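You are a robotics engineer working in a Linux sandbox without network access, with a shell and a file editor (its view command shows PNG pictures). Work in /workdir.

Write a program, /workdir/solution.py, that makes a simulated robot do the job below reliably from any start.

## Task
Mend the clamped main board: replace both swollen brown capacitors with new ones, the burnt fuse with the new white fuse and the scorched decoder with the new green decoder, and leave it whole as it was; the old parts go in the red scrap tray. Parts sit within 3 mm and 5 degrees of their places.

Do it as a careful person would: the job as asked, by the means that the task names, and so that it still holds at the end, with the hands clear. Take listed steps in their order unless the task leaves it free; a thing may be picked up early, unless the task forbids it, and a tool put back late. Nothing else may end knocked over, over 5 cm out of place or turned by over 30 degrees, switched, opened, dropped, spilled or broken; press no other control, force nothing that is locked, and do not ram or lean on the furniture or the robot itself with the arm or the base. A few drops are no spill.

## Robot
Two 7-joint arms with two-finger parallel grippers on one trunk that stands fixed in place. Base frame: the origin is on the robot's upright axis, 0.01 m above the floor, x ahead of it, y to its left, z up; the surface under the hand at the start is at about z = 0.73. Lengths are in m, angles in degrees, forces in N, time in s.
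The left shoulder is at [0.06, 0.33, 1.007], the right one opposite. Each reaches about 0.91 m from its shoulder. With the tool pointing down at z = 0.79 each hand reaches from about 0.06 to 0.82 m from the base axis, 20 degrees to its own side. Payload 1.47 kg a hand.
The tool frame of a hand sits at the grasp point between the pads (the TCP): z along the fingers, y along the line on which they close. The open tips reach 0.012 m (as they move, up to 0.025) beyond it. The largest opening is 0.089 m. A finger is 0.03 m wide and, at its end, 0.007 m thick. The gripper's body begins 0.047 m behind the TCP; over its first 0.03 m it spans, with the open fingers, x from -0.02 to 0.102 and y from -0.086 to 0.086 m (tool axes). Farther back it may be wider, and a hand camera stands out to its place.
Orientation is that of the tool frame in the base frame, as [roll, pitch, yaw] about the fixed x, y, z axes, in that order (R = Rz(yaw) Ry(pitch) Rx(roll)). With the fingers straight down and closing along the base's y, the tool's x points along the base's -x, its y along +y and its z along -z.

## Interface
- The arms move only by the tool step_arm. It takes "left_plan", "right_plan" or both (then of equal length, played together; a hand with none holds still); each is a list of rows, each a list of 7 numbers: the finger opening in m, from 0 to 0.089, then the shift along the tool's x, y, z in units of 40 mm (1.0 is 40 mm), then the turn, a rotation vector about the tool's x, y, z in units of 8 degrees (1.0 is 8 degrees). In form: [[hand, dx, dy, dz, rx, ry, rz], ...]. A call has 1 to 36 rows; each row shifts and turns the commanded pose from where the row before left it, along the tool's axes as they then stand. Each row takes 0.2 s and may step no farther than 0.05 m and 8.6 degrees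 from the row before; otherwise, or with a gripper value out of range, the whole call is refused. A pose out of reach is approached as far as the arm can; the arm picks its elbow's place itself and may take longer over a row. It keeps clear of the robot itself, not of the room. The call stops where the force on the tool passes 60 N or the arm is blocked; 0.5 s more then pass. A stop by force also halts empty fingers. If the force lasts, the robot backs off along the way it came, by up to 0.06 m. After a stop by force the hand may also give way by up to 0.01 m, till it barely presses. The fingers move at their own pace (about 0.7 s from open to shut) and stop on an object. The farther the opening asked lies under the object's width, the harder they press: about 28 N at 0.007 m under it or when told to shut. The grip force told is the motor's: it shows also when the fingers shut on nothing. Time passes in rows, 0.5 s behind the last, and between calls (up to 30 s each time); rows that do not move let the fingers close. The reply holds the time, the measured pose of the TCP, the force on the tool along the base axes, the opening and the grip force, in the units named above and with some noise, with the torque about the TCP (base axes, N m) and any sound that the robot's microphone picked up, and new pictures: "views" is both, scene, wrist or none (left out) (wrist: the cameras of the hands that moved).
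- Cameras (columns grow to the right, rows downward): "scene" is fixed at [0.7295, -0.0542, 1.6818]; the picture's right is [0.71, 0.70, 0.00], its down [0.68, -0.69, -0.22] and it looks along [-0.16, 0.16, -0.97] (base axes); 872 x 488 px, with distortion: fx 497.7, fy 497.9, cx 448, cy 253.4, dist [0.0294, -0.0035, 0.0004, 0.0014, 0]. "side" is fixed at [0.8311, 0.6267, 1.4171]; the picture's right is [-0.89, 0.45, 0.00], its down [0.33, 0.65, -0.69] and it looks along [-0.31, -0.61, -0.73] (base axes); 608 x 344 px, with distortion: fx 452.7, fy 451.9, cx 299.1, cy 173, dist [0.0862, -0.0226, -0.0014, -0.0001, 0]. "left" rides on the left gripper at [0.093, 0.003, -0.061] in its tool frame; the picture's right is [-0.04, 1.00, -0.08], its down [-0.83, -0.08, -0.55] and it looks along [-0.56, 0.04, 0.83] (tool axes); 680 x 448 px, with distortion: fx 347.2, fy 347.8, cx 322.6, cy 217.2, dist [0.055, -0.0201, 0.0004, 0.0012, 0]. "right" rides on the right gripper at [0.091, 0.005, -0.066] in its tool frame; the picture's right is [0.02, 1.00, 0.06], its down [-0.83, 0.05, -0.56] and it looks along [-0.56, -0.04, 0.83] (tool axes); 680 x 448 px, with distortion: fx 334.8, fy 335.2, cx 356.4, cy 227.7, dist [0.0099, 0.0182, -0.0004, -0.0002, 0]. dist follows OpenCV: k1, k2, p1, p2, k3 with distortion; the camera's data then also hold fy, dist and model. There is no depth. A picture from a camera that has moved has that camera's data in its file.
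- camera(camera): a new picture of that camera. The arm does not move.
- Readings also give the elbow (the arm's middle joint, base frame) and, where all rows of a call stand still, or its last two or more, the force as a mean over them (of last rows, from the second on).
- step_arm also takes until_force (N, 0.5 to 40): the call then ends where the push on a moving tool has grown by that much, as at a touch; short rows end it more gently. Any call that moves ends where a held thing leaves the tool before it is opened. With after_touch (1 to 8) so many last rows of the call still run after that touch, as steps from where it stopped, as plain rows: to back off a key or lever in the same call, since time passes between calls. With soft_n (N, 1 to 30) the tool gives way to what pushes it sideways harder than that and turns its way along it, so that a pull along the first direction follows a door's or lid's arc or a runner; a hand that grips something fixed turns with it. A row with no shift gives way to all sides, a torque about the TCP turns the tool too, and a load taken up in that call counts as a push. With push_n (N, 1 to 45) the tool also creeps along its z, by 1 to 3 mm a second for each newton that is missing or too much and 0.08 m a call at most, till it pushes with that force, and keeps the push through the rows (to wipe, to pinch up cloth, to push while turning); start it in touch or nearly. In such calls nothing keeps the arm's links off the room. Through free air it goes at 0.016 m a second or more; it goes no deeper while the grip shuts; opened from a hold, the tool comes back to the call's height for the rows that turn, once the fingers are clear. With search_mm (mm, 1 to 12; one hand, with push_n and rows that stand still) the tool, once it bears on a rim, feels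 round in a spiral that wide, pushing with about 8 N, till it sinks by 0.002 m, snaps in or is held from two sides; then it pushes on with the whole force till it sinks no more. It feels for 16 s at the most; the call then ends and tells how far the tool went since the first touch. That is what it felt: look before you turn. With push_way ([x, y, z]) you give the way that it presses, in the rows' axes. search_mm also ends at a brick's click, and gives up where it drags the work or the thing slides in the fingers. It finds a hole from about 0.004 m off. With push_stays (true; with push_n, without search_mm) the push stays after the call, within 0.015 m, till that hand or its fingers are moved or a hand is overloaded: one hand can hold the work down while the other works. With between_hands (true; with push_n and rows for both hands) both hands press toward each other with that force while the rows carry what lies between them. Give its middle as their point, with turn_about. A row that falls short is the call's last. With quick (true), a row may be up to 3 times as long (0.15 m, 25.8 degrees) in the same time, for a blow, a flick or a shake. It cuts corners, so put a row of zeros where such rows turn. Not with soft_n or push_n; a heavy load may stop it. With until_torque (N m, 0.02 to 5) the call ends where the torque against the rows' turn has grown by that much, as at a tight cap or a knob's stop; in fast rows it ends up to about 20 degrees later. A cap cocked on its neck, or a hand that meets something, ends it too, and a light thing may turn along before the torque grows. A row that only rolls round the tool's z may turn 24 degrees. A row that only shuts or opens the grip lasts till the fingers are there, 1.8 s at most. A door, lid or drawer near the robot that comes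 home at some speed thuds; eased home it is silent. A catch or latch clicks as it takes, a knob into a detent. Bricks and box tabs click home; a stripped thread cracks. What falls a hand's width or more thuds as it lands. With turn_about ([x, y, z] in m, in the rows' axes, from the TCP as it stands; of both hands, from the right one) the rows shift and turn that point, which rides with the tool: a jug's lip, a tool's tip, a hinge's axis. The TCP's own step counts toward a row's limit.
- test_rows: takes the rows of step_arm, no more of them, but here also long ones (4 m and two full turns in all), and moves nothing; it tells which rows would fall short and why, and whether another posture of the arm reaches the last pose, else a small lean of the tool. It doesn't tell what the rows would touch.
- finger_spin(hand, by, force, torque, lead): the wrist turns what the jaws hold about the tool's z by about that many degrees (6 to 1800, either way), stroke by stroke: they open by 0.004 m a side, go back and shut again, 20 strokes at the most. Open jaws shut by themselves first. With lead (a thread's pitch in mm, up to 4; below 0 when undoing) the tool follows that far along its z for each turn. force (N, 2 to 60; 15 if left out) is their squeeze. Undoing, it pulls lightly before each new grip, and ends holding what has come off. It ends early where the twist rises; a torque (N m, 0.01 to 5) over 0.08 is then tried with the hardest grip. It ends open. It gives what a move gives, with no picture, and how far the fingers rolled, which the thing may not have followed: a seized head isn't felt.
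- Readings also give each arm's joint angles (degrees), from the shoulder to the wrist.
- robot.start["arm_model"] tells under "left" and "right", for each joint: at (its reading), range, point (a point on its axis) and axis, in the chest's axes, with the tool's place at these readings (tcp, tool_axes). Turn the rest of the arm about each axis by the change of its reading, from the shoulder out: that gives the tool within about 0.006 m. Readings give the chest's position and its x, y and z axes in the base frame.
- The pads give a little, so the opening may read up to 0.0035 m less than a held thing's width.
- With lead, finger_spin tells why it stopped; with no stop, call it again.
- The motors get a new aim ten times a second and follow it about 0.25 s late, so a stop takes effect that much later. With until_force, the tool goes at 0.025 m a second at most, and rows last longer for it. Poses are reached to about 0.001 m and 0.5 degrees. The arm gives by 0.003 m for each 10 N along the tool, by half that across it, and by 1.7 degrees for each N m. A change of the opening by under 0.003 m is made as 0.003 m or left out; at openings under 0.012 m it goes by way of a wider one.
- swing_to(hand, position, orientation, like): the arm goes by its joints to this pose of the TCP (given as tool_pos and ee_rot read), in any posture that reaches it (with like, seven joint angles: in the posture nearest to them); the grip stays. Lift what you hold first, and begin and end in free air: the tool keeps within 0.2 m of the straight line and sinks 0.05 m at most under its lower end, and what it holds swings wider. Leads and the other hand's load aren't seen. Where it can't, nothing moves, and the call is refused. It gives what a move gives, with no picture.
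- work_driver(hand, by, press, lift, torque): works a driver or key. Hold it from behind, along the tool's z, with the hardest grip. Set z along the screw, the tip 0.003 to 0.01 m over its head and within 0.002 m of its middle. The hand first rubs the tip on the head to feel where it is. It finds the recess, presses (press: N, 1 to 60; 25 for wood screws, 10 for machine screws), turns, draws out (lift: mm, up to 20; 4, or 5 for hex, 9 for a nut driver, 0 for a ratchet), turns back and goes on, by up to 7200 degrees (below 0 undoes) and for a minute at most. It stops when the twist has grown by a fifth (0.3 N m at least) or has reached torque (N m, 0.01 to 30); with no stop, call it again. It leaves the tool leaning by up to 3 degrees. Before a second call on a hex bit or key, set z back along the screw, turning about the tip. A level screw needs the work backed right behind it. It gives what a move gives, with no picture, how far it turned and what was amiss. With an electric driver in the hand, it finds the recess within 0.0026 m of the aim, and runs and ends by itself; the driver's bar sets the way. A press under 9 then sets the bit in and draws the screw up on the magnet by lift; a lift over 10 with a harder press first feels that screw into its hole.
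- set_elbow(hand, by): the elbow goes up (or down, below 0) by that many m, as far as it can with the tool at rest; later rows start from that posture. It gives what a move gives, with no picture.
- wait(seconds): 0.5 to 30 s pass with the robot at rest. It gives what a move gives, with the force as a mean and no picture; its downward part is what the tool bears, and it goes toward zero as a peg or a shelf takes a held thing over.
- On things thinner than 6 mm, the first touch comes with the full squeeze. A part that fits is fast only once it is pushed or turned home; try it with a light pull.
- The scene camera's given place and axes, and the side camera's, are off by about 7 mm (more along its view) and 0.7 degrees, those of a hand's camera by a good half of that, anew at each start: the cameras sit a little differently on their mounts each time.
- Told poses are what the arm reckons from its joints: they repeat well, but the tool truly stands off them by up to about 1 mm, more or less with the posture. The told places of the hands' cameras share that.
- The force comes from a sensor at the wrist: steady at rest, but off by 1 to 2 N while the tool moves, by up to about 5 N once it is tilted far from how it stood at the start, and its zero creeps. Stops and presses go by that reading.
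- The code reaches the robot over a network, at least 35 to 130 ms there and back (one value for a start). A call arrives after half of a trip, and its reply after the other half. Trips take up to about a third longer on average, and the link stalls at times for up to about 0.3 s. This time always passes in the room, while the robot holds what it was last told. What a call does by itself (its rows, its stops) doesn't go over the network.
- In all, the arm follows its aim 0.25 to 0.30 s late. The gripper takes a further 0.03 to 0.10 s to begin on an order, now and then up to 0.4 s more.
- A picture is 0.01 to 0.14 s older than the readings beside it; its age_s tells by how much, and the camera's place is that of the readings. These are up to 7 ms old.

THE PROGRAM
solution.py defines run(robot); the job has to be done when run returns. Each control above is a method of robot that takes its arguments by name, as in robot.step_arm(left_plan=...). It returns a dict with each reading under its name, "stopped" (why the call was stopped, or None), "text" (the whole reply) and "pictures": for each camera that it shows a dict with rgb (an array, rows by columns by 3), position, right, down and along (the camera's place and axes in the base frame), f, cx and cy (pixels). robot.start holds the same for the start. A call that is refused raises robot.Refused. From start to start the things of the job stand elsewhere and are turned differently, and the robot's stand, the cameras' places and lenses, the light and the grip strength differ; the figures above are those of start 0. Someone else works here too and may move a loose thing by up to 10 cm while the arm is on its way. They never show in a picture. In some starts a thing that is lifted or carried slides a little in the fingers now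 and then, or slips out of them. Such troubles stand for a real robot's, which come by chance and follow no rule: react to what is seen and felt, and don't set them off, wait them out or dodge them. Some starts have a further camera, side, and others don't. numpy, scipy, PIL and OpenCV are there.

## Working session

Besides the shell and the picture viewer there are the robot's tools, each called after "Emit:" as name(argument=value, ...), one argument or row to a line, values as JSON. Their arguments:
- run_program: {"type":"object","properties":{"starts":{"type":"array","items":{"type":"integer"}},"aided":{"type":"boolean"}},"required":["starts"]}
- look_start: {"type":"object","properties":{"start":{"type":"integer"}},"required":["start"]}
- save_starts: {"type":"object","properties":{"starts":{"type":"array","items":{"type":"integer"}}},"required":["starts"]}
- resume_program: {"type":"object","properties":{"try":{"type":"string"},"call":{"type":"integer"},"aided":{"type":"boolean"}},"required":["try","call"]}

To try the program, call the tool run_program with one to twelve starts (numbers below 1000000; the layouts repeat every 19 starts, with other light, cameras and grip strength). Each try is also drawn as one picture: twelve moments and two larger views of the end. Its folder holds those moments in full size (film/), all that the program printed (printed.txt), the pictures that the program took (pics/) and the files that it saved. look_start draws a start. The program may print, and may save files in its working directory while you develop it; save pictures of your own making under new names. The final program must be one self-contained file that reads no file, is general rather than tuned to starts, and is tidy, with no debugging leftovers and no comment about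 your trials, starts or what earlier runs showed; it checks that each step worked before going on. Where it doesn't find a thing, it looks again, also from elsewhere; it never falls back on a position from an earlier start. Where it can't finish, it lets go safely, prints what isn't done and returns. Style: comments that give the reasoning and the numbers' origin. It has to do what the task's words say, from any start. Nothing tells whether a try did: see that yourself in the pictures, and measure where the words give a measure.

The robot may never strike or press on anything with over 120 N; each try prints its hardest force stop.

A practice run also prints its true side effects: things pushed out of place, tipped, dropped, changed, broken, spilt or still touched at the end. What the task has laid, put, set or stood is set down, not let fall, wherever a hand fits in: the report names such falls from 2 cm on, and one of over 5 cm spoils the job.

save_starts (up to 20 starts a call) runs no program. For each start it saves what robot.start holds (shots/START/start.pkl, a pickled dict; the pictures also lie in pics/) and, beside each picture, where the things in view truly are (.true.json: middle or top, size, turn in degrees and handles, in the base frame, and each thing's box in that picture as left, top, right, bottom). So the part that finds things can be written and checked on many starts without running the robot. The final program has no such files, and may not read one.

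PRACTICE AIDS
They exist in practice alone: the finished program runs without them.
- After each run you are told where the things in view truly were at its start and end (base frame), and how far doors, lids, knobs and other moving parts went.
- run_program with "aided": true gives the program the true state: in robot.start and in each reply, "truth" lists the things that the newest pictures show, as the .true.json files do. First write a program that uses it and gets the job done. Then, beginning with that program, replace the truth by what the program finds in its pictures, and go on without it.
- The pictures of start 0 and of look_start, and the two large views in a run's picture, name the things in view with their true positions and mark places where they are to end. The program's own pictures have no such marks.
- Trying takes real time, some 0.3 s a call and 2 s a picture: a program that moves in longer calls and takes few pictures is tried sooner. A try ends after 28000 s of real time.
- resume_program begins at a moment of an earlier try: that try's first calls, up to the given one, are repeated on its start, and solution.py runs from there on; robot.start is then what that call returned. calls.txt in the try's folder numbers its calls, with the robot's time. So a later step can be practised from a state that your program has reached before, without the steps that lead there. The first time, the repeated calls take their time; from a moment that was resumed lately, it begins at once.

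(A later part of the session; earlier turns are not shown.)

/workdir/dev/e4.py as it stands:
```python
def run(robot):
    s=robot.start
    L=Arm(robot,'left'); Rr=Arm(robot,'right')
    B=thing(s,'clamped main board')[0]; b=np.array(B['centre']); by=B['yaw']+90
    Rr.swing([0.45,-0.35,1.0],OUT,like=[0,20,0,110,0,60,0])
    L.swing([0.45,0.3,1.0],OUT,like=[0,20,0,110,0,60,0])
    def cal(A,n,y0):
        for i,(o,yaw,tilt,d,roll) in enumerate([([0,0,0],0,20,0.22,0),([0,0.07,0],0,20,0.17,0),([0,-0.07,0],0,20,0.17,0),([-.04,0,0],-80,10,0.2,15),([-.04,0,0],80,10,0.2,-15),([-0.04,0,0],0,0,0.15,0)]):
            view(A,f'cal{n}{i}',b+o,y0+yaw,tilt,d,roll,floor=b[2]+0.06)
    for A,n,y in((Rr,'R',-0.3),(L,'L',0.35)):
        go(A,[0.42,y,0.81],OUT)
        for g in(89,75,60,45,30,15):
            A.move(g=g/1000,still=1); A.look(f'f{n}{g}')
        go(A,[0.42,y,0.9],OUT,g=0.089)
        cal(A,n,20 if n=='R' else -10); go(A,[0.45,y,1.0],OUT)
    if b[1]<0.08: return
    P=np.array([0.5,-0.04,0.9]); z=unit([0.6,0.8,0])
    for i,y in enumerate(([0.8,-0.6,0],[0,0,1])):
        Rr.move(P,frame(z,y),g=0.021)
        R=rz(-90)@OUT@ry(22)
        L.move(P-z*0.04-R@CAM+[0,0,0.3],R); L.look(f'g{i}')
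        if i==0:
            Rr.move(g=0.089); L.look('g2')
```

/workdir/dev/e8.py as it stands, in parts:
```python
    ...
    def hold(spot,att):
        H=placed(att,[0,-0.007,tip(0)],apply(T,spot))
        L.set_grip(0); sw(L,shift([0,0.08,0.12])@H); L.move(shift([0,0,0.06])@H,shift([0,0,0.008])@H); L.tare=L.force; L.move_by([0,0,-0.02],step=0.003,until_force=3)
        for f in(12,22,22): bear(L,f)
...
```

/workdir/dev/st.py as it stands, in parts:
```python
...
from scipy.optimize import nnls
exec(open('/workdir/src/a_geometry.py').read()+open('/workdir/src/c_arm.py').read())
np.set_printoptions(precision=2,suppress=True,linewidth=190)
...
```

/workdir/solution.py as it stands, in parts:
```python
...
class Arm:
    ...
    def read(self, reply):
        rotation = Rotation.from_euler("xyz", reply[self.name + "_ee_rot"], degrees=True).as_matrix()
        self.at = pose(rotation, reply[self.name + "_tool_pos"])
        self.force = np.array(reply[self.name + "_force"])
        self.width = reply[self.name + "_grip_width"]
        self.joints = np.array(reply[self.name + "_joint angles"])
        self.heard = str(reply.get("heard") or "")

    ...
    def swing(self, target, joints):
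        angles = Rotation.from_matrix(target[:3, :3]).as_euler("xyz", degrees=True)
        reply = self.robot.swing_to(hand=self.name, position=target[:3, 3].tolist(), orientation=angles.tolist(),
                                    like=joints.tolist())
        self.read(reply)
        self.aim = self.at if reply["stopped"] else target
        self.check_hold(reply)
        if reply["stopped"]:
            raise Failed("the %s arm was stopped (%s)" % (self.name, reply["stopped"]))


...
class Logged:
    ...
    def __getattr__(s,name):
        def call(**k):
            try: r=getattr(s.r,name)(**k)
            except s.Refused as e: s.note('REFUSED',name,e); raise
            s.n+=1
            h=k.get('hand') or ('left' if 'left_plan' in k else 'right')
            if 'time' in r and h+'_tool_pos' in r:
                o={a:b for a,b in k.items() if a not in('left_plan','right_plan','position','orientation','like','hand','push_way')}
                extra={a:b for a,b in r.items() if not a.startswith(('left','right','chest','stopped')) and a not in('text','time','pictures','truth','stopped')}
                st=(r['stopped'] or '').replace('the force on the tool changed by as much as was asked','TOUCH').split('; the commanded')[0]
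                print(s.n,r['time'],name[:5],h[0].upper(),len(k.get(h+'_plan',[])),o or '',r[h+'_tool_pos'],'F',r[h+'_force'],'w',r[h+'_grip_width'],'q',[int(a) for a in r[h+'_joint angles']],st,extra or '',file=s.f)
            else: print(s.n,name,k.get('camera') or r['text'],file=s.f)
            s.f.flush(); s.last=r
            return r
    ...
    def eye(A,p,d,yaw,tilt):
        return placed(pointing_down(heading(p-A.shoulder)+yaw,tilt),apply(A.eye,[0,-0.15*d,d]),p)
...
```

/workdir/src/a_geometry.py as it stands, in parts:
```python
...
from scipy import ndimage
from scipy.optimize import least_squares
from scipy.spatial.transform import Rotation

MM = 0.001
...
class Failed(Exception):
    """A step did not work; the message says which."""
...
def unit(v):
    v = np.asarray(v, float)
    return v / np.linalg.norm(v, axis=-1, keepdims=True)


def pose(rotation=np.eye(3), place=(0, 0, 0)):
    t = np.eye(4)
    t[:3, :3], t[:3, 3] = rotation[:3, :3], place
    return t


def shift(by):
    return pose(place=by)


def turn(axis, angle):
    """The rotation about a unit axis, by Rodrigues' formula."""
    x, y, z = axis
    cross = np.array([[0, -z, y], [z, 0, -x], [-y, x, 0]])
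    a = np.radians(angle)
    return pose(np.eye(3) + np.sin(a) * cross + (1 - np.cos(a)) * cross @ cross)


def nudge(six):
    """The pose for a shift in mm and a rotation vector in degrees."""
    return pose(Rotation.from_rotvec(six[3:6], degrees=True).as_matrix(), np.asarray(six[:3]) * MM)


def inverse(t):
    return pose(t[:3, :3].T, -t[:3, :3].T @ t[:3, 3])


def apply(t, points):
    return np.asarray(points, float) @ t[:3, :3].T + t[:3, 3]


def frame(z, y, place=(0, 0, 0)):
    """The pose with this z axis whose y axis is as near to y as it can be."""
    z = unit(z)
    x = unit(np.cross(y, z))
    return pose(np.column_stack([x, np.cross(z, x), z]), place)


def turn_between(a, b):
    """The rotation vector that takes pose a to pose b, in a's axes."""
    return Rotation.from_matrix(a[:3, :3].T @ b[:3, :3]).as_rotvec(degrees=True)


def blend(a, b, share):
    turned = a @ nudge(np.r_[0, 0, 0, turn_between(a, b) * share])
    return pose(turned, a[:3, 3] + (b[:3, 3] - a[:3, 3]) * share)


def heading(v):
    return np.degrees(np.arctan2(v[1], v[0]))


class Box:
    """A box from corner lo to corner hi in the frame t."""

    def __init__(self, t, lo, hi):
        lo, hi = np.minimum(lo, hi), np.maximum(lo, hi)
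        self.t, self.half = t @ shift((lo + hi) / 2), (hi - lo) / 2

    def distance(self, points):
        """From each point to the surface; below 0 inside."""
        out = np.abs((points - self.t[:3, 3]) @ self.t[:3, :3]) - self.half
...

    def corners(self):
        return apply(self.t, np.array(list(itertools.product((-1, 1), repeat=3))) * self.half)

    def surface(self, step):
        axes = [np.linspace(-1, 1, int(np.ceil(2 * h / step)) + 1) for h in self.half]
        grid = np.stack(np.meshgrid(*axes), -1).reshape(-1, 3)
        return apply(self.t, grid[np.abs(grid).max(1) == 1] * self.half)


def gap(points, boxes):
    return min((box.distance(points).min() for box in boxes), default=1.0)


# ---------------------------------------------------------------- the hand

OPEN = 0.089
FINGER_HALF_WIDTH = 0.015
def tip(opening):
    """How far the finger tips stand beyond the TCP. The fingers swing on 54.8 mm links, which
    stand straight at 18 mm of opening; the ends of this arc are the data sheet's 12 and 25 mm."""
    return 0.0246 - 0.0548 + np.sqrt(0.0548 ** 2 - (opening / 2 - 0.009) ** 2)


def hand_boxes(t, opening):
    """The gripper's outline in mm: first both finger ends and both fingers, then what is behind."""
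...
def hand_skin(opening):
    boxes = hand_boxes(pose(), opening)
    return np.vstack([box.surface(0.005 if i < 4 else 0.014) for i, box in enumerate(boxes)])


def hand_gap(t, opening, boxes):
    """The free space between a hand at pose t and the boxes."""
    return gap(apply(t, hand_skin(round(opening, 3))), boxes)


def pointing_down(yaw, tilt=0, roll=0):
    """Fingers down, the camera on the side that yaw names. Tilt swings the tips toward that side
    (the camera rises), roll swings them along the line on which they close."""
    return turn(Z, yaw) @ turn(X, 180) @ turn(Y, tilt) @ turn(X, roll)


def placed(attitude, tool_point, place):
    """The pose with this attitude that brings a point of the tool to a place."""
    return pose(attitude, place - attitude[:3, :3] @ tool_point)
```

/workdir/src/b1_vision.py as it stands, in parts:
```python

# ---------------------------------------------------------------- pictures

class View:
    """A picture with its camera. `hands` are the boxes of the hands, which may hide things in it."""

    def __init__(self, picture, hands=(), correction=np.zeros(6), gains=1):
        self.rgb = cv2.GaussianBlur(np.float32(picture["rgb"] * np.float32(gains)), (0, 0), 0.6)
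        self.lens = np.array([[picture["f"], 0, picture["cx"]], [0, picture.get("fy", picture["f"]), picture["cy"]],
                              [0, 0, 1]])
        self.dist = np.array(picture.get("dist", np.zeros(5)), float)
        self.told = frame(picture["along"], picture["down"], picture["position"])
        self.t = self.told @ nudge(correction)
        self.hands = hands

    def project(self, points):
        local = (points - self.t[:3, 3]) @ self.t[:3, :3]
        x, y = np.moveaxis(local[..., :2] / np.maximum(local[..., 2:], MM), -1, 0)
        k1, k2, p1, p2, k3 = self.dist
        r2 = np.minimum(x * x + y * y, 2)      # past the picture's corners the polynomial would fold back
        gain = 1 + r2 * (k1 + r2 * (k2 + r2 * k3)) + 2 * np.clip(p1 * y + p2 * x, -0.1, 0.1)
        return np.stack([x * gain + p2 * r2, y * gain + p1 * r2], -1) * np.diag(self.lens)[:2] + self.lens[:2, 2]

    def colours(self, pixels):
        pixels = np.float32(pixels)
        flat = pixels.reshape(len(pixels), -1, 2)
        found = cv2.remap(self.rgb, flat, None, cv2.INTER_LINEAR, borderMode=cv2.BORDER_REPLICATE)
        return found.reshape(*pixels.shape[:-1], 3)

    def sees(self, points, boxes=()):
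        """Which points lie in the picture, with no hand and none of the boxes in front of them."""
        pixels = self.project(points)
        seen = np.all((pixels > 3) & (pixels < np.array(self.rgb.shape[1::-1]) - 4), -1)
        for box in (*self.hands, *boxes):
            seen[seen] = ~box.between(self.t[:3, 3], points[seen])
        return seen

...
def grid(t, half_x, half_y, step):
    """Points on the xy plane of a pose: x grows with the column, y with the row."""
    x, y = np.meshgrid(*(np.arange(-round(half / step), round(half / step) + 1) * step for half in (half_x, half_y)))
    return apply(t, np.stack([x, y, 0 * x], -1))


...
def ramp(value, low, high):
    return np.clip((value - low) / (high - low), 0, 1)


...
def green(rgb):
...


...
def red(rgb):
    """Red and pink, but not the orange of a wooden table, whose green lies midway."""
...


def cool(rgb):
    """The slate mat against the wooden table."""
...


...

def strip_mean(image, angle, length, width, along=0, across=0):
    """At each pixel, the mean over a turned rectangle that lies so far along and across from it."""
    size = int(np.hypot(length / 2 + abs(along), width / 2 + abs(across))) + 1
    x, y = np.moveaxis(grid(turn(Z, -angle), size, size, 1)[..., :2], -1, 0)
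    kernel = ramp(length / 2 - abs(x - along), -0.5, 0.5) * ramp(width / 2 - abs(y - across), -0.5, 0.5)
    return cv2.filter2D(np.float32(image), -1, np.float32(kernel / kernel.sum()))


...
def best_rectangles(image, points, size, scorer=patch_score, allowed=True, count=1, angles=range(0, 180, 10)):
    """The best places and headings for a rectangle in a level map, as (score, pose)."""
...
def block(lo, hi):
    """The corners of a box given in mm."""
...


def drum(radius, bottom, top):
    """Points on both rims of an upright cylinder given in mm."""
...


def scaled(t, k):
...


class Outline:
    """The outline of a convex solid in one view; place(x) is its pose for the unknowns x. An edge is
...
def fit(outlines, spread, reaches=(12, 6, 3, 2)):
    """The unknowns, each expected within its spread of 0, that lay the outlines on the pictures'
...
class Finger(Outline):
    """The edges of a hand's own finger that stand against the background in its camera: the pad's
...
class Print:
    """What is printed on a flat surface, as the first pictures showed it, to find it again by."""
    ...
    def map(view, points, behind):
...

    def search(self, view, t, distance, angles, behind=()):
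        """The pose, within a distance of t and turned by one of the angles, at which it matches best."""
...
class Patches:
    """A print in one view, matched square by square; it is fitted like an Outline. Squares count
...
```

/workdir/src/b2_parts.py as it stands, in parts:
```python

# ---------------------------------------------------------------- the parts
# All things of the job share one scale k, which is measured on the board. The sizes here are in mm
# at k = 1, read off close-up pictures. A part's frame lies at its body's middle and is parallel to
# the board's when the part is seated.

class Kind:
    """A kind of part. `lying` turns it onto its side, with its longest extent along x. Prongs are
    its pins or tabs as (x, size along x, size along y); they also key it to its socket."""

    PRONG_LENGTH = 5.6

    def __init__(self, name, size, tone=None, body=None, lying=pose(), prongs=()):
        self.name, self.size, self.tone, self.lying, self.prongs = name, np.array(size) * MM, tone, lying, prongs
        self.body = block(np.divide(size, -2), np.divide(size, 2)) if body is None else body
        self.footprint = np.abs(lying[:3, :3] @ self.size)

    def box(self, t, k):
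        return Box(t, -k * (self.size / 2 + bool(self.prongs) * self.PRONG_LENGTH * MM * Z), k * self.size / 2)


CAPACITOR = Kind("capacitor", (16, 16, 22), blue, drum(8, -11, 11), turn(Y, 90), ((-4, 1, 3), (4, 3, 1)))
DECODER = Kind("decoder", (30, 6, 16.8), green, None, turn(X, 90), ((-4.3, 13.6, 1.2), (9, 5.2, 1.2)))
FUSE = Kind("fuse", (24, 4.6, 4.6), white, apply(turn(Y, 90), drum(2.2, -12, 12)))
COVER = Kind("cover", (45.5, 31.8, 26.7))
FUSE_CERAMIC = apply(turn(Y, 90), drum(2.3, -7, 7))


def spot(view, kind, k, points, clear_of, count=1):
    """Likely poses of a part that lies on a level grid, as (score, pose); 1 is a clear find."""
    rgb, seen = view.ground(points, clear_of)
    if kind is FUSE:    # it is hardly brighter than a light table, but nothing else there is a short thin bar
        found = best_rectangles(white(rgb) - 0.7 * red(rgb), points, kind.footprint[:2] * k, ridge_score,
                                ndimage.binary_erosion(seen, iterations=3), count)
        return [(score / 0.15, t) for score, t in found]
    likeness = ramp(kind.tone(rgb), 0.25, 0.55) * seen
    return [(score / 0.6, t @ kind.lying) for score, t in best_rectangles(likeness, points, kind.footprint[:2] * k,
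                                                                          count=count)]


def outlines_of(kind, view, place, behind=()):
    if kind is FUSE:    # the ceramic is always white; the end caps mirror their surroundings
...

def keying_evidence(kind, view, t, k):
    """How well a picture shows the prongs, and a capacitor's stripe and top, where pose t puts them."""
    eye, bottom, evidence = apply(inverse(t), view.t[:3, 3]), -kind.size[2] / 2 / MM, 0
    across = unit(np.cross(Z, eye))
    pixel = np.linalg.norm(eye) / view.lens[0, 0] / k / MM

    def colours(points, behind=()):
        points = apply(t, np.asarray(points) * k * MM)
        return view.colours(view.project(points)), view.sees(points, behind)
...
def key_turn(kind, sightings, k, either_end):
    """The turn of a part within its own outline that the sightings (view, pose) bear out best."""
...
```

```bash
cd /workdir; grep -h TRIAL runs/009_start4/out.txt | sed 's/TRIAL //; s/  */ /g' | cut -c1-125 | head -34; grep -h -v "^\[" runs/010_start4/out.txt | sed 's/  */ /g' | cut -c1-120 | head -14; grep -n "cal" dev/e3.py dev/e4.py | head
```

```text
[0, 0] 0 touch 6.2 [5.8 5.1 4.5 3.4 2.5 0. ] end [ 0.5 -1.5 0. ] snap [ 3.7 3.1 17.4]
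[1, 0] 0 touch 6.2 [6.1 6.1 6. 6. 6. 6. ] end [ 1.8 -1.4 6. ] [ 0.5 1. 23.1]
[0, 1] 0 touch 5.5 [5.5 5.2 4.5 3.5 0.5] end [0.1 0.4 0.5] snap [ 2.4 2.4 13. ]
[-1.6, 0] 0 touch 6.0 [6.1 6.1 6.1 6.1 6. 5.9] end [-0.1 -2.2 5.9] [ 1. 0.7 21.8]
[0, -1.6] 0 touch 6.0 [ 5.8 5.7 -0.4 -0.5 -0.4 -0.5] end [ 2.6 -6.1 -0.5] [ 0.2 0.9 21.8]
[0, 0, 0, 0, 8] 0 touch 5.8 [5.8 5.8 5.8 5.9 5.9 5.8] end [ 0.6 -1.2 5.8] [ 0. 0.1 22.7]
[0, 0, 4, 0, 0] 0 touch 6.0 [5.9 5.8 5.8 5.8 5.8 5.7] end [ 0.6 -4.8 5.6] [ 0.3 0.7 22.2]
[0, 0, 0, 4, 0] 0 touch 6.1 [6.2 6.2 6.2 6.2 6.4 6.3] end [ 3.7 -1.3 6. ] [ 0.3 0.9 22.7]
[2, 1] 4 touch 5.9 [] end [-1.5 1.1 -0.3] snap [ 0.3 0.3 -0.4]
[-1, 2.5] 4 touch 5.0 [] end [-3.2 4.4 1.4] [ 0. -0.7 0.1]
[0, 0, 0, 0, -15] 0 touch 5.3 [ 5.2 5.4 -0.6 -0.6 -0.9 -0.9] end [ 3.8 -5.2 -0.9] [ 2. 1.5 20.6]
[0, 2.4] 0 touch 6.7 [6.6 6.5 6.5 6.3 6.3 6.3] end [0.9 0.6 6.3] [ 2.3 1.8 21. ]
[0, 0] 0 touch -0.3 [-0.3 -0.3 -0.3 -0.3 -0.3 -0.3] end [ 0.1 -0.4 -0.3] [ 0.8 1.1 22.6]
[0.8, 0] 0 touch 1.5 [ 0. 0. 0. -0.3] end [ 0. -0.2 -0.3] snap [ 0. 1.2 14.8]
[0, 1.5] 0 touch 3.3 [ 0.4 0. -0.3 -0.3 -0.3 -0.3] end [-0.1 -0. -0.3] snap [ 0.4 0.6 24.6]
[-1.6, 0] 0 touch 1.8 [ 0.4 -0.1 -0.1 -0.1 -0.1 -0.3] end [-0.4 0.3 -0.3] [ 2.2 1.3 23.3]
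[0, 0, 0, 0, 6] 0 touch 6.2 [6. 6. 5.6 5.4 5.2 5.1] end [ 0.9 -1.7 5.1] [-0.1 0.1 23.1]
[0, 0, 0, 5, 0] 0 touch 5.0 [4.5 2.1 1.3 1.3 1. 0.9] end [1.8 0.9 0.4] [ 1.9 1.5 23.3]
[2, 1] 4 touch 4.5 [] end [-0.6 1.6 -0.3] snap [-0.3 0.4 1.3]
[0, 0] 0 touch 1.6 [1.3 1.2 1.2 1.2 1.1 1. ] end [ 0.4 -1. 1. ] [ 0.1 0.1 22.7]
[1, 0] 0 touch 1.4 [1.2 1.2 1.1 1. 0.9 0.8] end [ 0.5 -1.1 0.8] [ 0.9 1.4 22.1]
[0, 1] 0 touch 3.9 [1.5 1.1 1. 1. 1.3 1.2] end [ 0.6 -0.8 1.2] [ 0.3 0.5 22.3]
[-1.6, 0] 0 touch 1.4 [1.1 1.1 1. 1.2 1.1 1. ] end [ 0.1 -0.7 1. ] [-0.3 -0.1 24.3]
[0, 0, 0, 0, 3] 0 touch 5.2 [4.8 4.7 4.6 4.5 4.5 4.4] end [-0.5 -0.7 4.4] [ 0.9 2. 22. ]
[2, 1] 4 touch 3.1 [] end [ 1.4 -1.5 1.2] [-0.7 0.3 1.5]
[0, 0] 0 touch 4.1 [4.1 3.9 3.8 0.4] end [0.2 0.2 0.4] snap [ 6.7 4.3 10.6]
[1, 0] 0 touch 5.1 [5.5 4.1 3.9 3.5 0.1] end [-0.1 1. 0.1] snap [ 5.5 3.1 10.7]
[0, 1] 0 touch 3.9 [4.1 3.7 3.6 0. ] end [-0.1 1.3 0. ] snap [4. 2.1 7.7]
[-1.6, 0] 0 touch 6.1 [ 3. -0.1 0.2 0.2 0.1 0. ] end [ 0.9 -6. 0. ] [ 1.8 2.5 22.2]
[0, -1.6] 0 touch 6.3 [ 4.1 0.1 -0.1 -0.1 -0.1 -0.4] end [ 1.6 -6.2 -0.4] [ 1.4 0.9 22.2]
[0, 0, 0, 0, 4] 0 touch 6.4 [6.1 6.1 6.2 6.2 6.2 6.2] end [ 0.5 -2.1 6.2] [ 1.3 1. 21.5]
[0, 0, 4, 0, 0] 0 touch 6.2 [6.3 6.3 6.3 6.2 5.9 5.9] end [ 1. -4.3 5.8] [ 0.9 1.3 22.3]
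[0, 0, 0, 4, 0] 0 touch 7.0 [7. 7. 7. 7. 7. 7.] end [ 3.1 -1.2 6.9] [-0.6 0.1 23.2]
[2, 1] 4 touch 6.1 [] end [-0.1 2.2 0.1] snap [-0.7 0.1 -0.3]
grasp [0.9 2.3 2. ] 0.0584
 pulled -12.1 pop 0.0584 [0.4 0.7 5.8] [ 0. 0. -0.2]
TRIAL [0, 0] 0 touch 1.3 [ 1.3 1.3 1.2 1.1 0.9 0.9 -0.2] end [ 0.1 0.3 -0.2] snap [ 3.7 1.9 35.3] [-0.29, 0.38, -0.04] [
 pulled -14.6 0.0584 [2.4 0.9 3.7] [ -0.7 0.1 -14.7]
TRIAL [1, 0] 0 touch 0.4 [ 0.3 -0.2 -0.2 -0.3 -0.3 -0.5 -0.6] end [ 2. -0.9 -0.6] [-0.2 0.5 19.6] [-0.6, 0.12, 0.16] [ 0
 pulled -0.1 0.0584 [6.8 0.8 6. ] [ 0.2 -0.1 -16.7]
TRIAL [0, -1] 0 touch 0.9 [ 0.2 -0.3 -0.4 -0.4 -0.4 -0.4 -0.4] end [ 0.8 -1.5 -0.4] [ 5.2 2.6 20. ] [-0.48, 0.36, -0.1] 
 pulled -0.2 0.0584 [7.9 2.2 6.4] [ -0.1 -0.2 -16.7]
press [ 0.1 -0.2 0.1] 0.8405 
press [-0.3 -0.3 2. ] 0.8354 
press [ 2.3 0.9 10.5] 0.8348 
press [ 1.8 0.3 16.4] 0.8347 
press [ 2.9 0.7 23.9] 0.8341 
press [ 1.4 0.4 32. ] 0.834 
dev/e3.py:7:    def cal(A,n,y0):
dev/e3.py:9:            view(A,f'cal{n}{i}',b+o,y0+yaw,tilt,d,roll)
dev/e3.py:10:    cal(Rr,'R',20); go(Rr,[0.45,-0.35,1.0],OUT)
dev/e3.py:11:    cal(L,'L',0)
dev/e4.py:7:    def cal(A,n,y0):
dev/e4.py:9:            view(A,f'cal{n}{i}',b+o,y0+yaw,tilt,d,roll,floor=b[2]+0.06)
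dev/e4.py:15:        cal(A,n,20 if n=='R' else -10); go(A,[0.45,y,1.0],OUT)
```

```bash
cd /workdir; python - <<'E'
import re
s=open('src/a_geometry.py').read()
s=s.replace("from scipy.optimize import least_squares\n","")
s=s.replace('''    def corners(self):''','''    def widened(self, by):
        return Box(self.t, -self.half - [by, by, 0], self.half + [by, by, 0])

    def corners(self):''')
s=s.replace('''def heading(v):
    return np.degrees(np.arctan2(v[1], v[0]))
''','''def heading(v):
    return np.degrees(np.arctan2(v[1], v[0]))


def apart(a, b):
    """The distance and the angle between two poses."""
    return np.linalg.norm(a[:3, 3] - b[:3, 3]), np.linalg.norm(turn_between(a, b))


def moved(t, six):
    """A pose shifted and turned on the spot, along and about the axes of its parent frame."""
    return shift(t[:3, 3]) @ nudge(six) @ pose(t)
''')
s=s.replace('''def hand_gap(t, opening, boxes):
    """The free space between a hand at pose t and the boxes."""
    return gap(apply(t, hand_skin(round(opening, 3))), boxes)
''','''def hand_clear(t, opening, boxes, by=0.0):
    """Whether a hand at pose t keeps that far from all the boxes."""
    skin = apply(t, hand_skin(round(opening, 3)))
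    return all(box.distance(skin).min() > by for box in boxes)
''')
s=s.replace('''def gap(points, boxes):
    return min((box.distance(points).min() for box in boxes), default=1.0)


''','')
open('src/a_geometry.py','w').write(s)

s=open('src/b1_vision.py').read()
s=s.replace(", gains=1):","):").replace('np.float32(picture["rgb"] * np.float32(gains))','np.float32(picture["rgb"])')
s=s.replace('''        self.told = frame(picture["along"], picture["down"], picture["position"])
        self.t = self.told @ nudge(correction)
''','''        self.t = frame(picture["along"], picture["down"], picture["position"]) @ nudge(correction)
''')
s=s.replace('''def strip_mean(''','''def resembles(rgb, sample):
    """Where the colour is that of most of the sample, be it in half shade."""
    if not len(sample):
        return np.zeros(rgb.shape[:-1], bool)
    ratio = np.log((rgb + 20) / (np.median(sample, 0) + 20))
    return (np.ptp(ratio, axis=-1) < 0.22) & (abs(ratio.mean(-1)) < 0.6)


def strip_mean(''')
open('src/b1_vision.py','w').write(s)
E
cat > src/c_arm.py <<'E'


# ---------------------------------------------------------------- the arms

class Slipped(Failed):
    """What the hand held has left it."""


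class Arm:
    """One arm: its kinematics, its readings, its plain moves and its feeling for forces."""

    def __init__(self, robot, name):
        self.robot, self.name = robot, name
        self.side = 1 if name == "left" else -1
        model = robot.start["arm_model"][name]
        chest = pose(np.array(robot.start["chest axes"]).T, robot.start["chest position"])
        self.zero, self.limits = np.array(model["at"]), np.array(model["range"])
        self.pivots, self.axes = apply(chest, model["point"]), unit(np.array(model["axis"]) @ chest[:3, :3].T)
        self.tool = chest @ pose(np.array(model["tool_axes"]).T, model["tcp"])
        self.shoulder = self.pivots[0]
        self.load, self.held = None, None       # the kind of part in the hand, and its pose in the tool's frame
        self.heard = ""
        self.read(robot.start)
        self.aim, self.grip, self.tare = self.at, min(self.width, OPEN), self.force
        self.eye = inverse(self.at) @ View(robot.start["pictures"][name]).t
        self.eye_correction = np.zeros(6)

    def read(self, reply):
        rotation = Rotation.from_euler("xyz", reply[self.name + "_ee_rot"], degrees=True).as_matrix()
        self.at = pose(rotation, reply[self.name + "_tool_pos"])
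        self.force = np.array(reply[self.name + "_force"])
        self.width = reply[self.name + "_grip_width"]
        self.joints = np.array(reply[self.name + "_joint angles"])
        self.heard += str(reply.get("heard") or "")

    def forward(self, joints):
        """The tool's pose, and each joint's pivot and axis, at these joint angles."""
        t, pivots, axes = pose(), [], []
        for pivot, axis, angle in zip(self.pivots, self.axes, joints - self.zero):
            pivots.append(t[:3, :3] @ pivot + t[:3, 3])
            axes.append(t[:3, :3] @ axis)
            step = turn(axis, angle)
            step[:3, 3] = pivot - step[:3, :3] @ pivot
            t = t @ step
        return t @ self.tool, np.array(pivots), np.array(axes)

    def solve(self, target, joints):
        """Joint angles for a pose by damped least squares, or None. Joint 3, which swivels the
        elbow, keeps its angle. A radian weighs as much as 0.3 m, about the hand's length."""
        joints = np.array(joints, float)
        for _ in range(25):
            t, pivots, axes = self.forward(joints)
            miss = np.r_[target[:3, 3] - t[:3, 3], 0.3 * t[:3, :3] @ np.radians(turn_between(t, target))]
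            if np.linalg.norm(miss) < MM:
                joints[6] = (joints[6] + 180) % 360 - 180
                return joints
            jacobian = np.vstack([np.cross(axes, t[:3, 3] - pivots).T, 0.3 * axes.T])
            jacobian[:, 2] = 0
            step = np.degrees(jacobian.T @ np.linalg.solve(jacobian @ jacobian.T + 1e-4 * np.eye(6), miss))
            joints += step * min(1, 30 / np.abs(step[:6]).max())
            joints[:6] = np.clip(joints[:6], *self.limits[:6].T)
        return None

    def at_ease(self, joints):
        """Whether short moves are possible all round: every joint 15 degrees off its limits and
        the elbow bent by 40 degrees (the arm is at full stretch at 23)."""
        return (joints is not None and joints[3] > 40
                and np.all((joints > self.limits[:, 0] + 15) & (joints < self.limits[:, 1] - 15)))

    def posture(self, target):
        """An easy posture for a pose, or None. The elbow is up, or swivelled a little if that keeps
        the forearm from rolling over, which would make a wide swing of the way there."""
        wrist = apply(target @ inverse(self.tool), self.pivots[6]) - 0.097 * target[:3, 2] - self.shoulder
        if np.linalg.norm(wrist) > 0.72:     # upper arm 0.298 + forearm 0.351 + wrist offset 0.076
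            return None
        found = []
        for swivel, bend in itertools.product((0, 30, -30), (50, -50)):
            joints = self.solve(target, [-self.side * (heading(wrist) + swivel), 30, self.side * swivel, 100, 0, bend, 0])
            if self.at_ease(joints) and abs(joints[4]) < 130:
                found.append(joints)
                if abs(joints[4]) < 90:
                    break
        return min(found, key=lambda joints: abs(joints[4]), default=None)

    def reaches(self, target):
        return self.posture(target) is not None

    def strain(self, target):
        """A cost for a pose: about 1 with the camera turned to the shoulder, or near full stretch."""
        wrist = apply(target, -0.28 * Z) - self.shoulder
        return (1 - unit(wrist[:2]) @ target[:2, 0]) / 2 + ramp(np.linalg.norm(wrist), 0.6, 0.75)

    def rows(self, targets, step):
        """Rows along straight lines through the targets, within the limits of a row."""
        rows, last = [], self.aim
        for target in targets:
            way, spin = target[:3, 3] - last[:3, 3], turn_between(last, target)
            count = int(max(1, np.ceil(np.linalg.norm(way) / step - 1e-6), np.ceil(np.linalg.norm(spin) / 8)))
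            for i in range(count):
                axes = blend(last, target, i / count)[:3, :3]
                rows.append([float(v) for v in (self.grip, *(way @ axes / count / 0.04), *(spin / count / 8))])
            last = target
        return rows

    def order(self, control, **arguments):
        """Make a call, take its readings, and give the reason why it was stopped, if it was."""
        try:
            reply = control(**arguments)
        except self.robot.Refused as refusal:
            raise Failed("a move of the %s arm was refused (%s)" % (self.name, refusal))
        self.read(reply)
        stopped = reply["stopped"] or ""
        if self.load and (self.width < 2 * MM or "left the tool" in stopped):
            lost, self.load, self.aim = self.load, None, self.at
            raise Slipped("the %s slipped out of the %s hand" % (lost.name, self.name))
        return stopped

    def move(self, *targets, step=0.03, loaded=False, **options):
        """Go through the targets on straight lines. True if a touch (until_force) ended the move."""
        rows = self.rows(targets, step)
        for first in range(0, len(rows), 36):
            stopped = self.order(self.robot.step_arm, **{self.name + "_plan": rows[first:first + 36]}, **options)
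            if stopped:
                break
        distance, angle = apart(self.at, targets[-1])
        short = not loaded and (distance > (8 + np.linalg.norm(self.force)) * MM or angle > 6)
        self.aim = self.at if stopped or short else targets[-1]
        touched = "as much as was asked" in stopped
        if (stopped or short) and not touched and "search_mm" not in options:
            raise Failed("the %s arm did not get there (%s)" % (self.name, stopped or "out of reach"))
        return touched

    def move_by(self, way, **options):
        return self.move(shift(way) @ self.aim, **options)

    def swing(self, target, joints):
        angles = Rotation.from_matrix(target[:3, :3]).as_euler("xyz", degrees=True)
        stopped = self.order(self.robot.swing_to, hand=self.name, position=target[:3, 3].tolist(),
                             orientation=angles.tolist(), like=joints.tolist())
        self.aim = self.at if stopped else target
        if stopped:
            raise Failed("the %s arm was stopped (%s)" % (self.name, stopped))

    def settle(self, target):
        """Go to a pose exactly. Friction in the joints leaves a plain move a millimetre short; after
        a shake that dies away, the hand is within 0.2 mm of its aim."""
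        shake = (0, 1.6, 1.6, -1.2, -1.2, 0.9, 0.9, -0.6, -0.6, 0.3, 0.3, 0)
        for _ in range(3):
            self.move(*[shift(np.full(3, off * MM)) @ target for off in shake], step=0.012)
            distance, angle = apart(self.at, target)
            if distance < 0.45 * MM and angle < 0.5:
                return
            self.aim = self.at

    def set_grip(self, opening):
        self.load, self.grip = None, float(min(opening, OPEN))
        self.move(self.aim)

    def close_on(self, kind, t, width):
        """Shut the fingers on a part at pose t. The pads may give by 3.5 mm."""
        opening, self.tare = self.grip, self.force
        self.set_grip(0)
        if abs(self.width - width) > 3.5 * MM:
            self.set_grip(opening)
            raise Failed("the %s hand missed the %s" % (self.name, kind.name))
        self.load, self.held = kind, inverse(self.at) @ t
        self.held[1, 3] = 0      # the pads centre it

    def touch(self, way):
        """Feel along a way at 10 mm/s; True if something is met. 3 N is just above the error of
        the force while the tool moves."""
        self.tare = self.force
        return self.move_by(way, step=2 * MM, until_force=3)

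    def bear(self, force):
        """In touch, press down with that force (or pull, below 0) and not sideways. The arm gives
        0.7 mm/N, and as it turns about the shoulder, 0.4 mm/N more at right angles to the load."""
        out = unit((self.at[:3, 3] - self.shoulder) * [1, 1, 0])
        give = (0.7 * np.eye(3) + 0.4 * (np.outer(out, Z) + np.outer(Z, out))) * MM
        self.move_by(0.9 * give @ (self.force - self.tare - force * Z), loaded=True)
E
python - <<'E'
s=open('/workdir/src/b2_parts.py').read()
i=s.index('def keying_evidence')
head='''

# ---------------------------------------------------------------- the parts
# All things of the job share one scale k, which is measured on the board. The sizes here are in mm
# at k = 1, read off close-up pictures. A part's frame lies at its body's middle and is parallel to
# the board's when the part is seated.

class Grip:
    """A hand's pose on a part, the part's width between the pads, and a cost: lower is better."""

    def __init__(self, t, width, cost):
        self.t, self.width, self.cost = t, width, cost

    def on(self, t):
        return Grip(t @ self.t, self.width, self.cost)

    def clear(self, boxes, play):
        """Whether the hand is free, both shut on the part and open by that much more."""
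        return hand_clear(self.t, self.width + play, boxes) and hand_clear(self.t, self.width, boxes)


class Kind:
    """A kind of part."""

    PRONG_LENGTH = 5.6
    lying = pose()          # turns it onto its side, with its longest extent along x
    prongs = ()             # pins or tabs as (x, size along x, size along y); they key it to its socket
    round = False           # whether it may roll about its long axis
    yaw_step, tilts = 180, (0, -10, 10, -20, 20, -30, 30)      # of a hand that holds it at its seat

    def __init__(self, name, tone):
        self.name, self.tone = name, tone
        self.size = np.ptp(self.body, axis=0)
        self.footprint = np.abs(self.lying[:3, :3] @ self.size)

    def box(self, t, k):
        return Box(t, -k * (self.size / 2 + bool(self.prongs) * self.PRONG_LENGTH * MM * Z), k * self.size / 2)

    def outlines(self, view, place, k, behind=()):
        return [Outline(view, self.body * k, self.tone, place, 0.8, behind)]

    def spot(self, rgb, seen, points, k, count):
        """Likely poses of such parts in a level map, as (score, pose); 1 is a clear find."""
        likeness = ramp(self.tone(rgb), 0.25, 0.55) * seen
        return [(score / 0.6, t @ self.lying)
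                for score, t in best_rectangles(likeness, points, self.footprint[:2] * k, count=count)]

    def seat_grips(self, k):
        """The ways to hold the part by its top as it goes in or out, in the part's frame."""
        for depth, tilt, yaw in itertools.product(self.depths, self.tilts, range(0, 360, self.yaw_step)):
            attitude = pointing_down(yaw, tilt)
            width = k * np.ptp(self.body @ attitude[:3, 1])
            yield Grip(placed(attitude, tip(width) * Z, (k * self.size[2] / 2 - depth * MM) * Z), width,
                       abs(tilt) / 25 + (self.depths[0] - depth) / 4)

    def rest_frame(self, t):
        """For a lying part: x along its length and z upward, as far as its shape allows."""
        length, _, up = (t @ inverse(self.lying))[:3, :3].T
        up = Z - length * length[2] if self.round else up * np.sign(up[2])
        return frame(up, np.cross(up, length), t[:3, 3])

    def lying_grip(self, t, k, yaw, tilt=0, roll=0, slide=0.0, raised=0.0):
        """A grip on a lying part. The middle of the tips, or with a tilt their lower corner, lies
        `slide` from the part's middle toward the camera, and `reach` less `raised` below it."""
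        across = pointing_down(yaw, 0, roll)
        width = k * np.ptp(apply(self.lying, self.body) @ across[:3, 1])
        point = [-FINGER_HALF_WIDTH * np.sign(tilt), 0, tip(width)]
        hand = placed(across @ turn(Y, tilt), point, apply(across, [slide, 0, self.reach * MM - raised]))
        return Grip(self.rest_frame(t) @ hand, width, (abs(tilt) + abs(roll)) / 40 + (abs(slide) + 3 * raised) / 0.02)

    def any_grips(self, t, k):
        """All ways to lift a lying part."""
        rolls = (0, -15, 15, -30, 30) if self.round else (0,)
        for yaw, tilt, roll, raised in itertools.product(self.lift_yaws, (0, -20, 20, 40), rolls, (0, 0.55)):
            length = k * self.footprint[yaw // 90 % 2]
            farthest = length / 2 - 6 * MM + (0 if tilt else FINGER_HALF_WIDTH - 3 * MM)
            for share in (0, -0.5, 0.5, -1, 1):
                grip = self.lying_grip(t, k, yaw, tilt, roll, share * max(farthest, 0), raised * self.reach * MM)
                grip.cost += bool(yaw % 180)
                yield grip

    def ready_grips(self, t, k):
        """The grips on a lying part from which it can be fitted. A part with prongs is held by the
        11 mm next to them, prongs to the camera, which leaves its top to the other hand."""
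        yaw = heading(self.rest_frame(t)[:3, :3].T @ -t[:3, 2])
        slide = k * self.size[2] / 2 - 11 * MM + FINGER_HALF_WIDTH
        return [self.lying_grip(t, k, yaw, 0, roll, slide) for roll in ((0, -15, 15) if self.round else (0,))]


class Capacitor(Kind):
    body, lying, round, prongs = drum(8, -11, 11), turn(Y, 90), True, ((-4, 1, 3), (4, 3, 1))
    yaw_step, depths, reach, lift_yaws = 30, (13.5, 11), 7, (0, 180)


class Decoder(Kind):
    body, lying, prongs = block((-15, -3, -8.4), (15, 3, 8.4)), turn(X, 90), ((-4.3, 13.6, 1.2), (9, 5.2, 1.2))
    depths, reach, lift_yaws = (12, 9), 2.6, (0, 180, 90, 270)


class Cover(Kind):
    body, yaw_step, depths = block((-22.75, -15.9, -13.35), (22.75, 15.9, 13.35)), 90, (18,)


class Fuse(Kind):
    body, round, reach, lift_yaws = apply(turn(Y, 90), drum(2.25, -12, 12)), True, 2.4, (0, 180, 90, 270)
    barrel = apply(turn(Y, 90), drum(2.3, -7, 7))

    def outlines(self, view, place, k, behind=()):
        """The barrel has a colour of its own; the end caps mirror their surroundings."""
        return [Outline(view, self.barrel * k, self.tone, place, 0.3, behind),
                Outline(view, self.body * k, self.tone, place, 1, behind)]

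    def spot(self, rgb, seen, points, k, count):
        """It may differ little from the table, but nothing else there is a short thin bar."""
        found = best_rectangles(self.tone(rgb) - 0.7 * red(rgb), points, self.footprint[:2] * k, ridge_score,
                                ndimage.binary_erosion(seen, iterations=2), count)
        return [(score / 0.15, t) for score, t in found]

    def ready_grips(self, t, k):
        """The clips are closer together than a finger is wide, so only a finger's corner fits."""
        return [self.lying_grip(t, k, yaw, 40) for yaw in (0, 180)]

    def seat_grips(self, k):
        return self.ready_grips(pose(), k)


CAPACITOR, OLD_CAPACITOR = Capacitor("new capacitor", blue), Capacitor("swollen capacitor", dark)
DECODER, OLD_DECODER = Decoder("new decoder", green), Decoder("scorched decoder", dark)
FUSE, OLD_FUSE = Fuse("new fuse", white), Fuse("burnt fuse", dark)
COVER = Cover("shield cover", white)


def measure_lying(kind, views, guess, k, spread, behind):
    """A lying part's pose and its support. A stripe or a neighbour may have misled the first guess,
    so if that fits badly, guesses beside it and turned from it are tried too."""
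    fits = []
    for angle, aside in itertools.product((0, 25, -25, 90), (0, 3, -3)):
        start = moved(guess, (0, 0, 0, 0, 0, angle))
        start = shift(kind.rest_frame(start)[:3, 1] * aside * MM) @ start
        outlines = [o for view in views for o in kind.outlines(view, lambda x: moved(start, x), k, behind)]
        x, support = fit(outlines, spread, (8, 5, 3, 2, 2))
        fits.append((moved(start, x), support))
        if support > 0.75:
            break
    return max(fits, key=lambda found: found[1])


'''
open('/workdir/src/b2_parts.py','w').write(head+s[i:])
E
cat > src/b3_bench.py <<'E'


# ---------------------------------------------------------------- the bench

class Seat:
    """A place on the board: the kinds that come out of it and go into it, and their middle in mm."""

    def __init__(self, old, new, place):
        self.old, self.new, self.place = old, new, np.array(place) * MM
        self.holds = old


class Bench:
    """What is known of the things on the table. The board's frame lies in the middle of its top,
    with x toward the shield cover; the mat's likewise, with x toward the tray."""

    PLATE = block((-76, -45.8, -0.5), (76, 45.8, 0))
    MAT_TOP, TABLE_TOP = -19.2, -25.35
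    CLAMP = (((-80, -50, MAT_TOP), (80, 50, -12)), ((-76, -46, -12), (76, 46, 0)))
    FITTINGS = (((-21, 10, 0), (-7, 24, 2.5)), ((32, -44, 0), (68, -25, 11)),                     # chip, jacks
                ((-15.5, -34.2, 0), (-9.3, -25.8, 11)), ((5.3, -34.2, 0), (11.5, -25.8, 11)),     # fuse clips
                ((-58, -26, 0), (-42, -17, 5.5)), ((-58, 18, 0), (-42, 27, 5.5)),                 # sockets
                ((21, 10, 0), (52, 17, 5.5)))
    MAT = ((-250, -79.5, TABLE_TOP - MAT_TOP), (250, 79.5, 0))
    HOLDERS = (((-187.5, 36, 0), (-172.5, 44, 8.4)), ((-141.5, 36, 0), (-126.5, 44, 8.4)),        # pink, fixed to the mat
               ((-193.2, -21, 0), (-188.8, -9, 8.4)), ((-175.2, -21, 0), (-170.8, -9, 8.4)),
               ((-142.5, -22.2, 0), (-114.5, -15.8, 8.4)))
    TRAY = np.array([51.5, 43.5, 22]) * MM     # half its length and width, and its height

    def __init__(self):
        # Until the survey, only the height counts: the table is at about 0.73 and the clamp 3 cm high.
        self.board, self.k = shift((0.6, 0, 0.77)), 1.28
        self.capacitors = [Seat(OLD_CAPACITOR, CAPACITOR, (-49.8, y, 17.3)) for y in (22.7, -21.3)]
        self.fuse = Seat(OLD_FUSE, FUSE, (-1.7, -29.2, 7.4))
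        self.decoder = Seat(OLD_DECODER, DECODER, (36.4, 13.6, 14.4))
        self.cover = Seat(COVER, COVER, (36.4, 13.6, 13.65))
        self.seats = [*self.capacitors, self.fuse, self.decoder, self.cover]
        self.mat = self.tray = self.tray_size = self.board_print = self.cover_print = None
        self.loose = []      # (kind, pose) of the parts that were last seen lying about

    def level(self, height):
        return self.board[2, 3] + height * self.k * MM

    def boxes(self, t, corners):
        return [Box(t, *np.multiply(pair, self.k * MM)) for pair in corners]

    def seated(self, seat):
        return self.board @ shift(seat.place * self.k)

    def on_board(self, but=()):
        return self.boxes(self.board, self.FITTINGS) + [seat.holds.box(self.seated(seat), self.k)
                                                        for seat in self.seats if seat.holds and seat not in but]

    def tray_walls(self):
        x, y, z = self.tray_size
        return [Box(self.tray, (s * x, s * y, 0), corner) for s in (-1, 1)
                for corner in ((s * (x - 4 * MM), -s * y, z), (-s * x, s * (y - 4 * MM), z))]

    def fixtures(self, but=()):
        """All that stands on the mat."""
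        boxes = self.boxes(self.board, self.CLAMP) + self.on_board(but)
        return boxes if self.mat is None else boxes + self.boxes(self.mat, self.HOLDERS) + self.tray_walls()

    def obstacles(self, margin=0.0, but=()):
        """All that a hand must keep off, widened by the margin, but for some seats' parts."""
        boxes = [Box(shift(self.level(self.TABLE_TOP) * Z), (-2, -2, -1), (2, 2, 0))] + self.fixtures(but)
        if self.mat is not None:
            boxes += self.boxes(self.mat, [self.MAT])
        for kind, t in self.loose:
            upright = kind.rest_frame(t)
            corners = apply(inverse(upright), kind.box(t, self.k).corners())
            boxes.append(Box(upright, corners.min(0), corners.max(0)))
        return [box.widened(margin) for box in boxes]

    def off_mat(self, points):
        """How far points lie beyond the mat's edge; below 0 on the mat."""
        return (np.abs(apply(inverse(self.mat), points)[..., :2]) - np.multiply(self.MAT[1][:2], self.k * MM)).max(-1)

    def onto_ground(self, points):
        height = self.level(np.where(self.off_mat(points) < 0, self.MAT_TOP, self.TABLE_TOP))
        return points * [1, 1, 0] + np.multiply.outer(height, Z)

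    def bare(self, view, points):
        """Which points of the ground are in sight, and which of them show mere mat or table."""
        around = self.onto_ground(grid(self.mat, 0.35, 0.2, 0.01))
        samples, usable = view.ground(around, self.fixtures())
        rgb, seen = view.ground(points, self.fixtures())
        return seen, seen & (resembles(rgb, samples[usable & (self.off_mat(around) < 0)])
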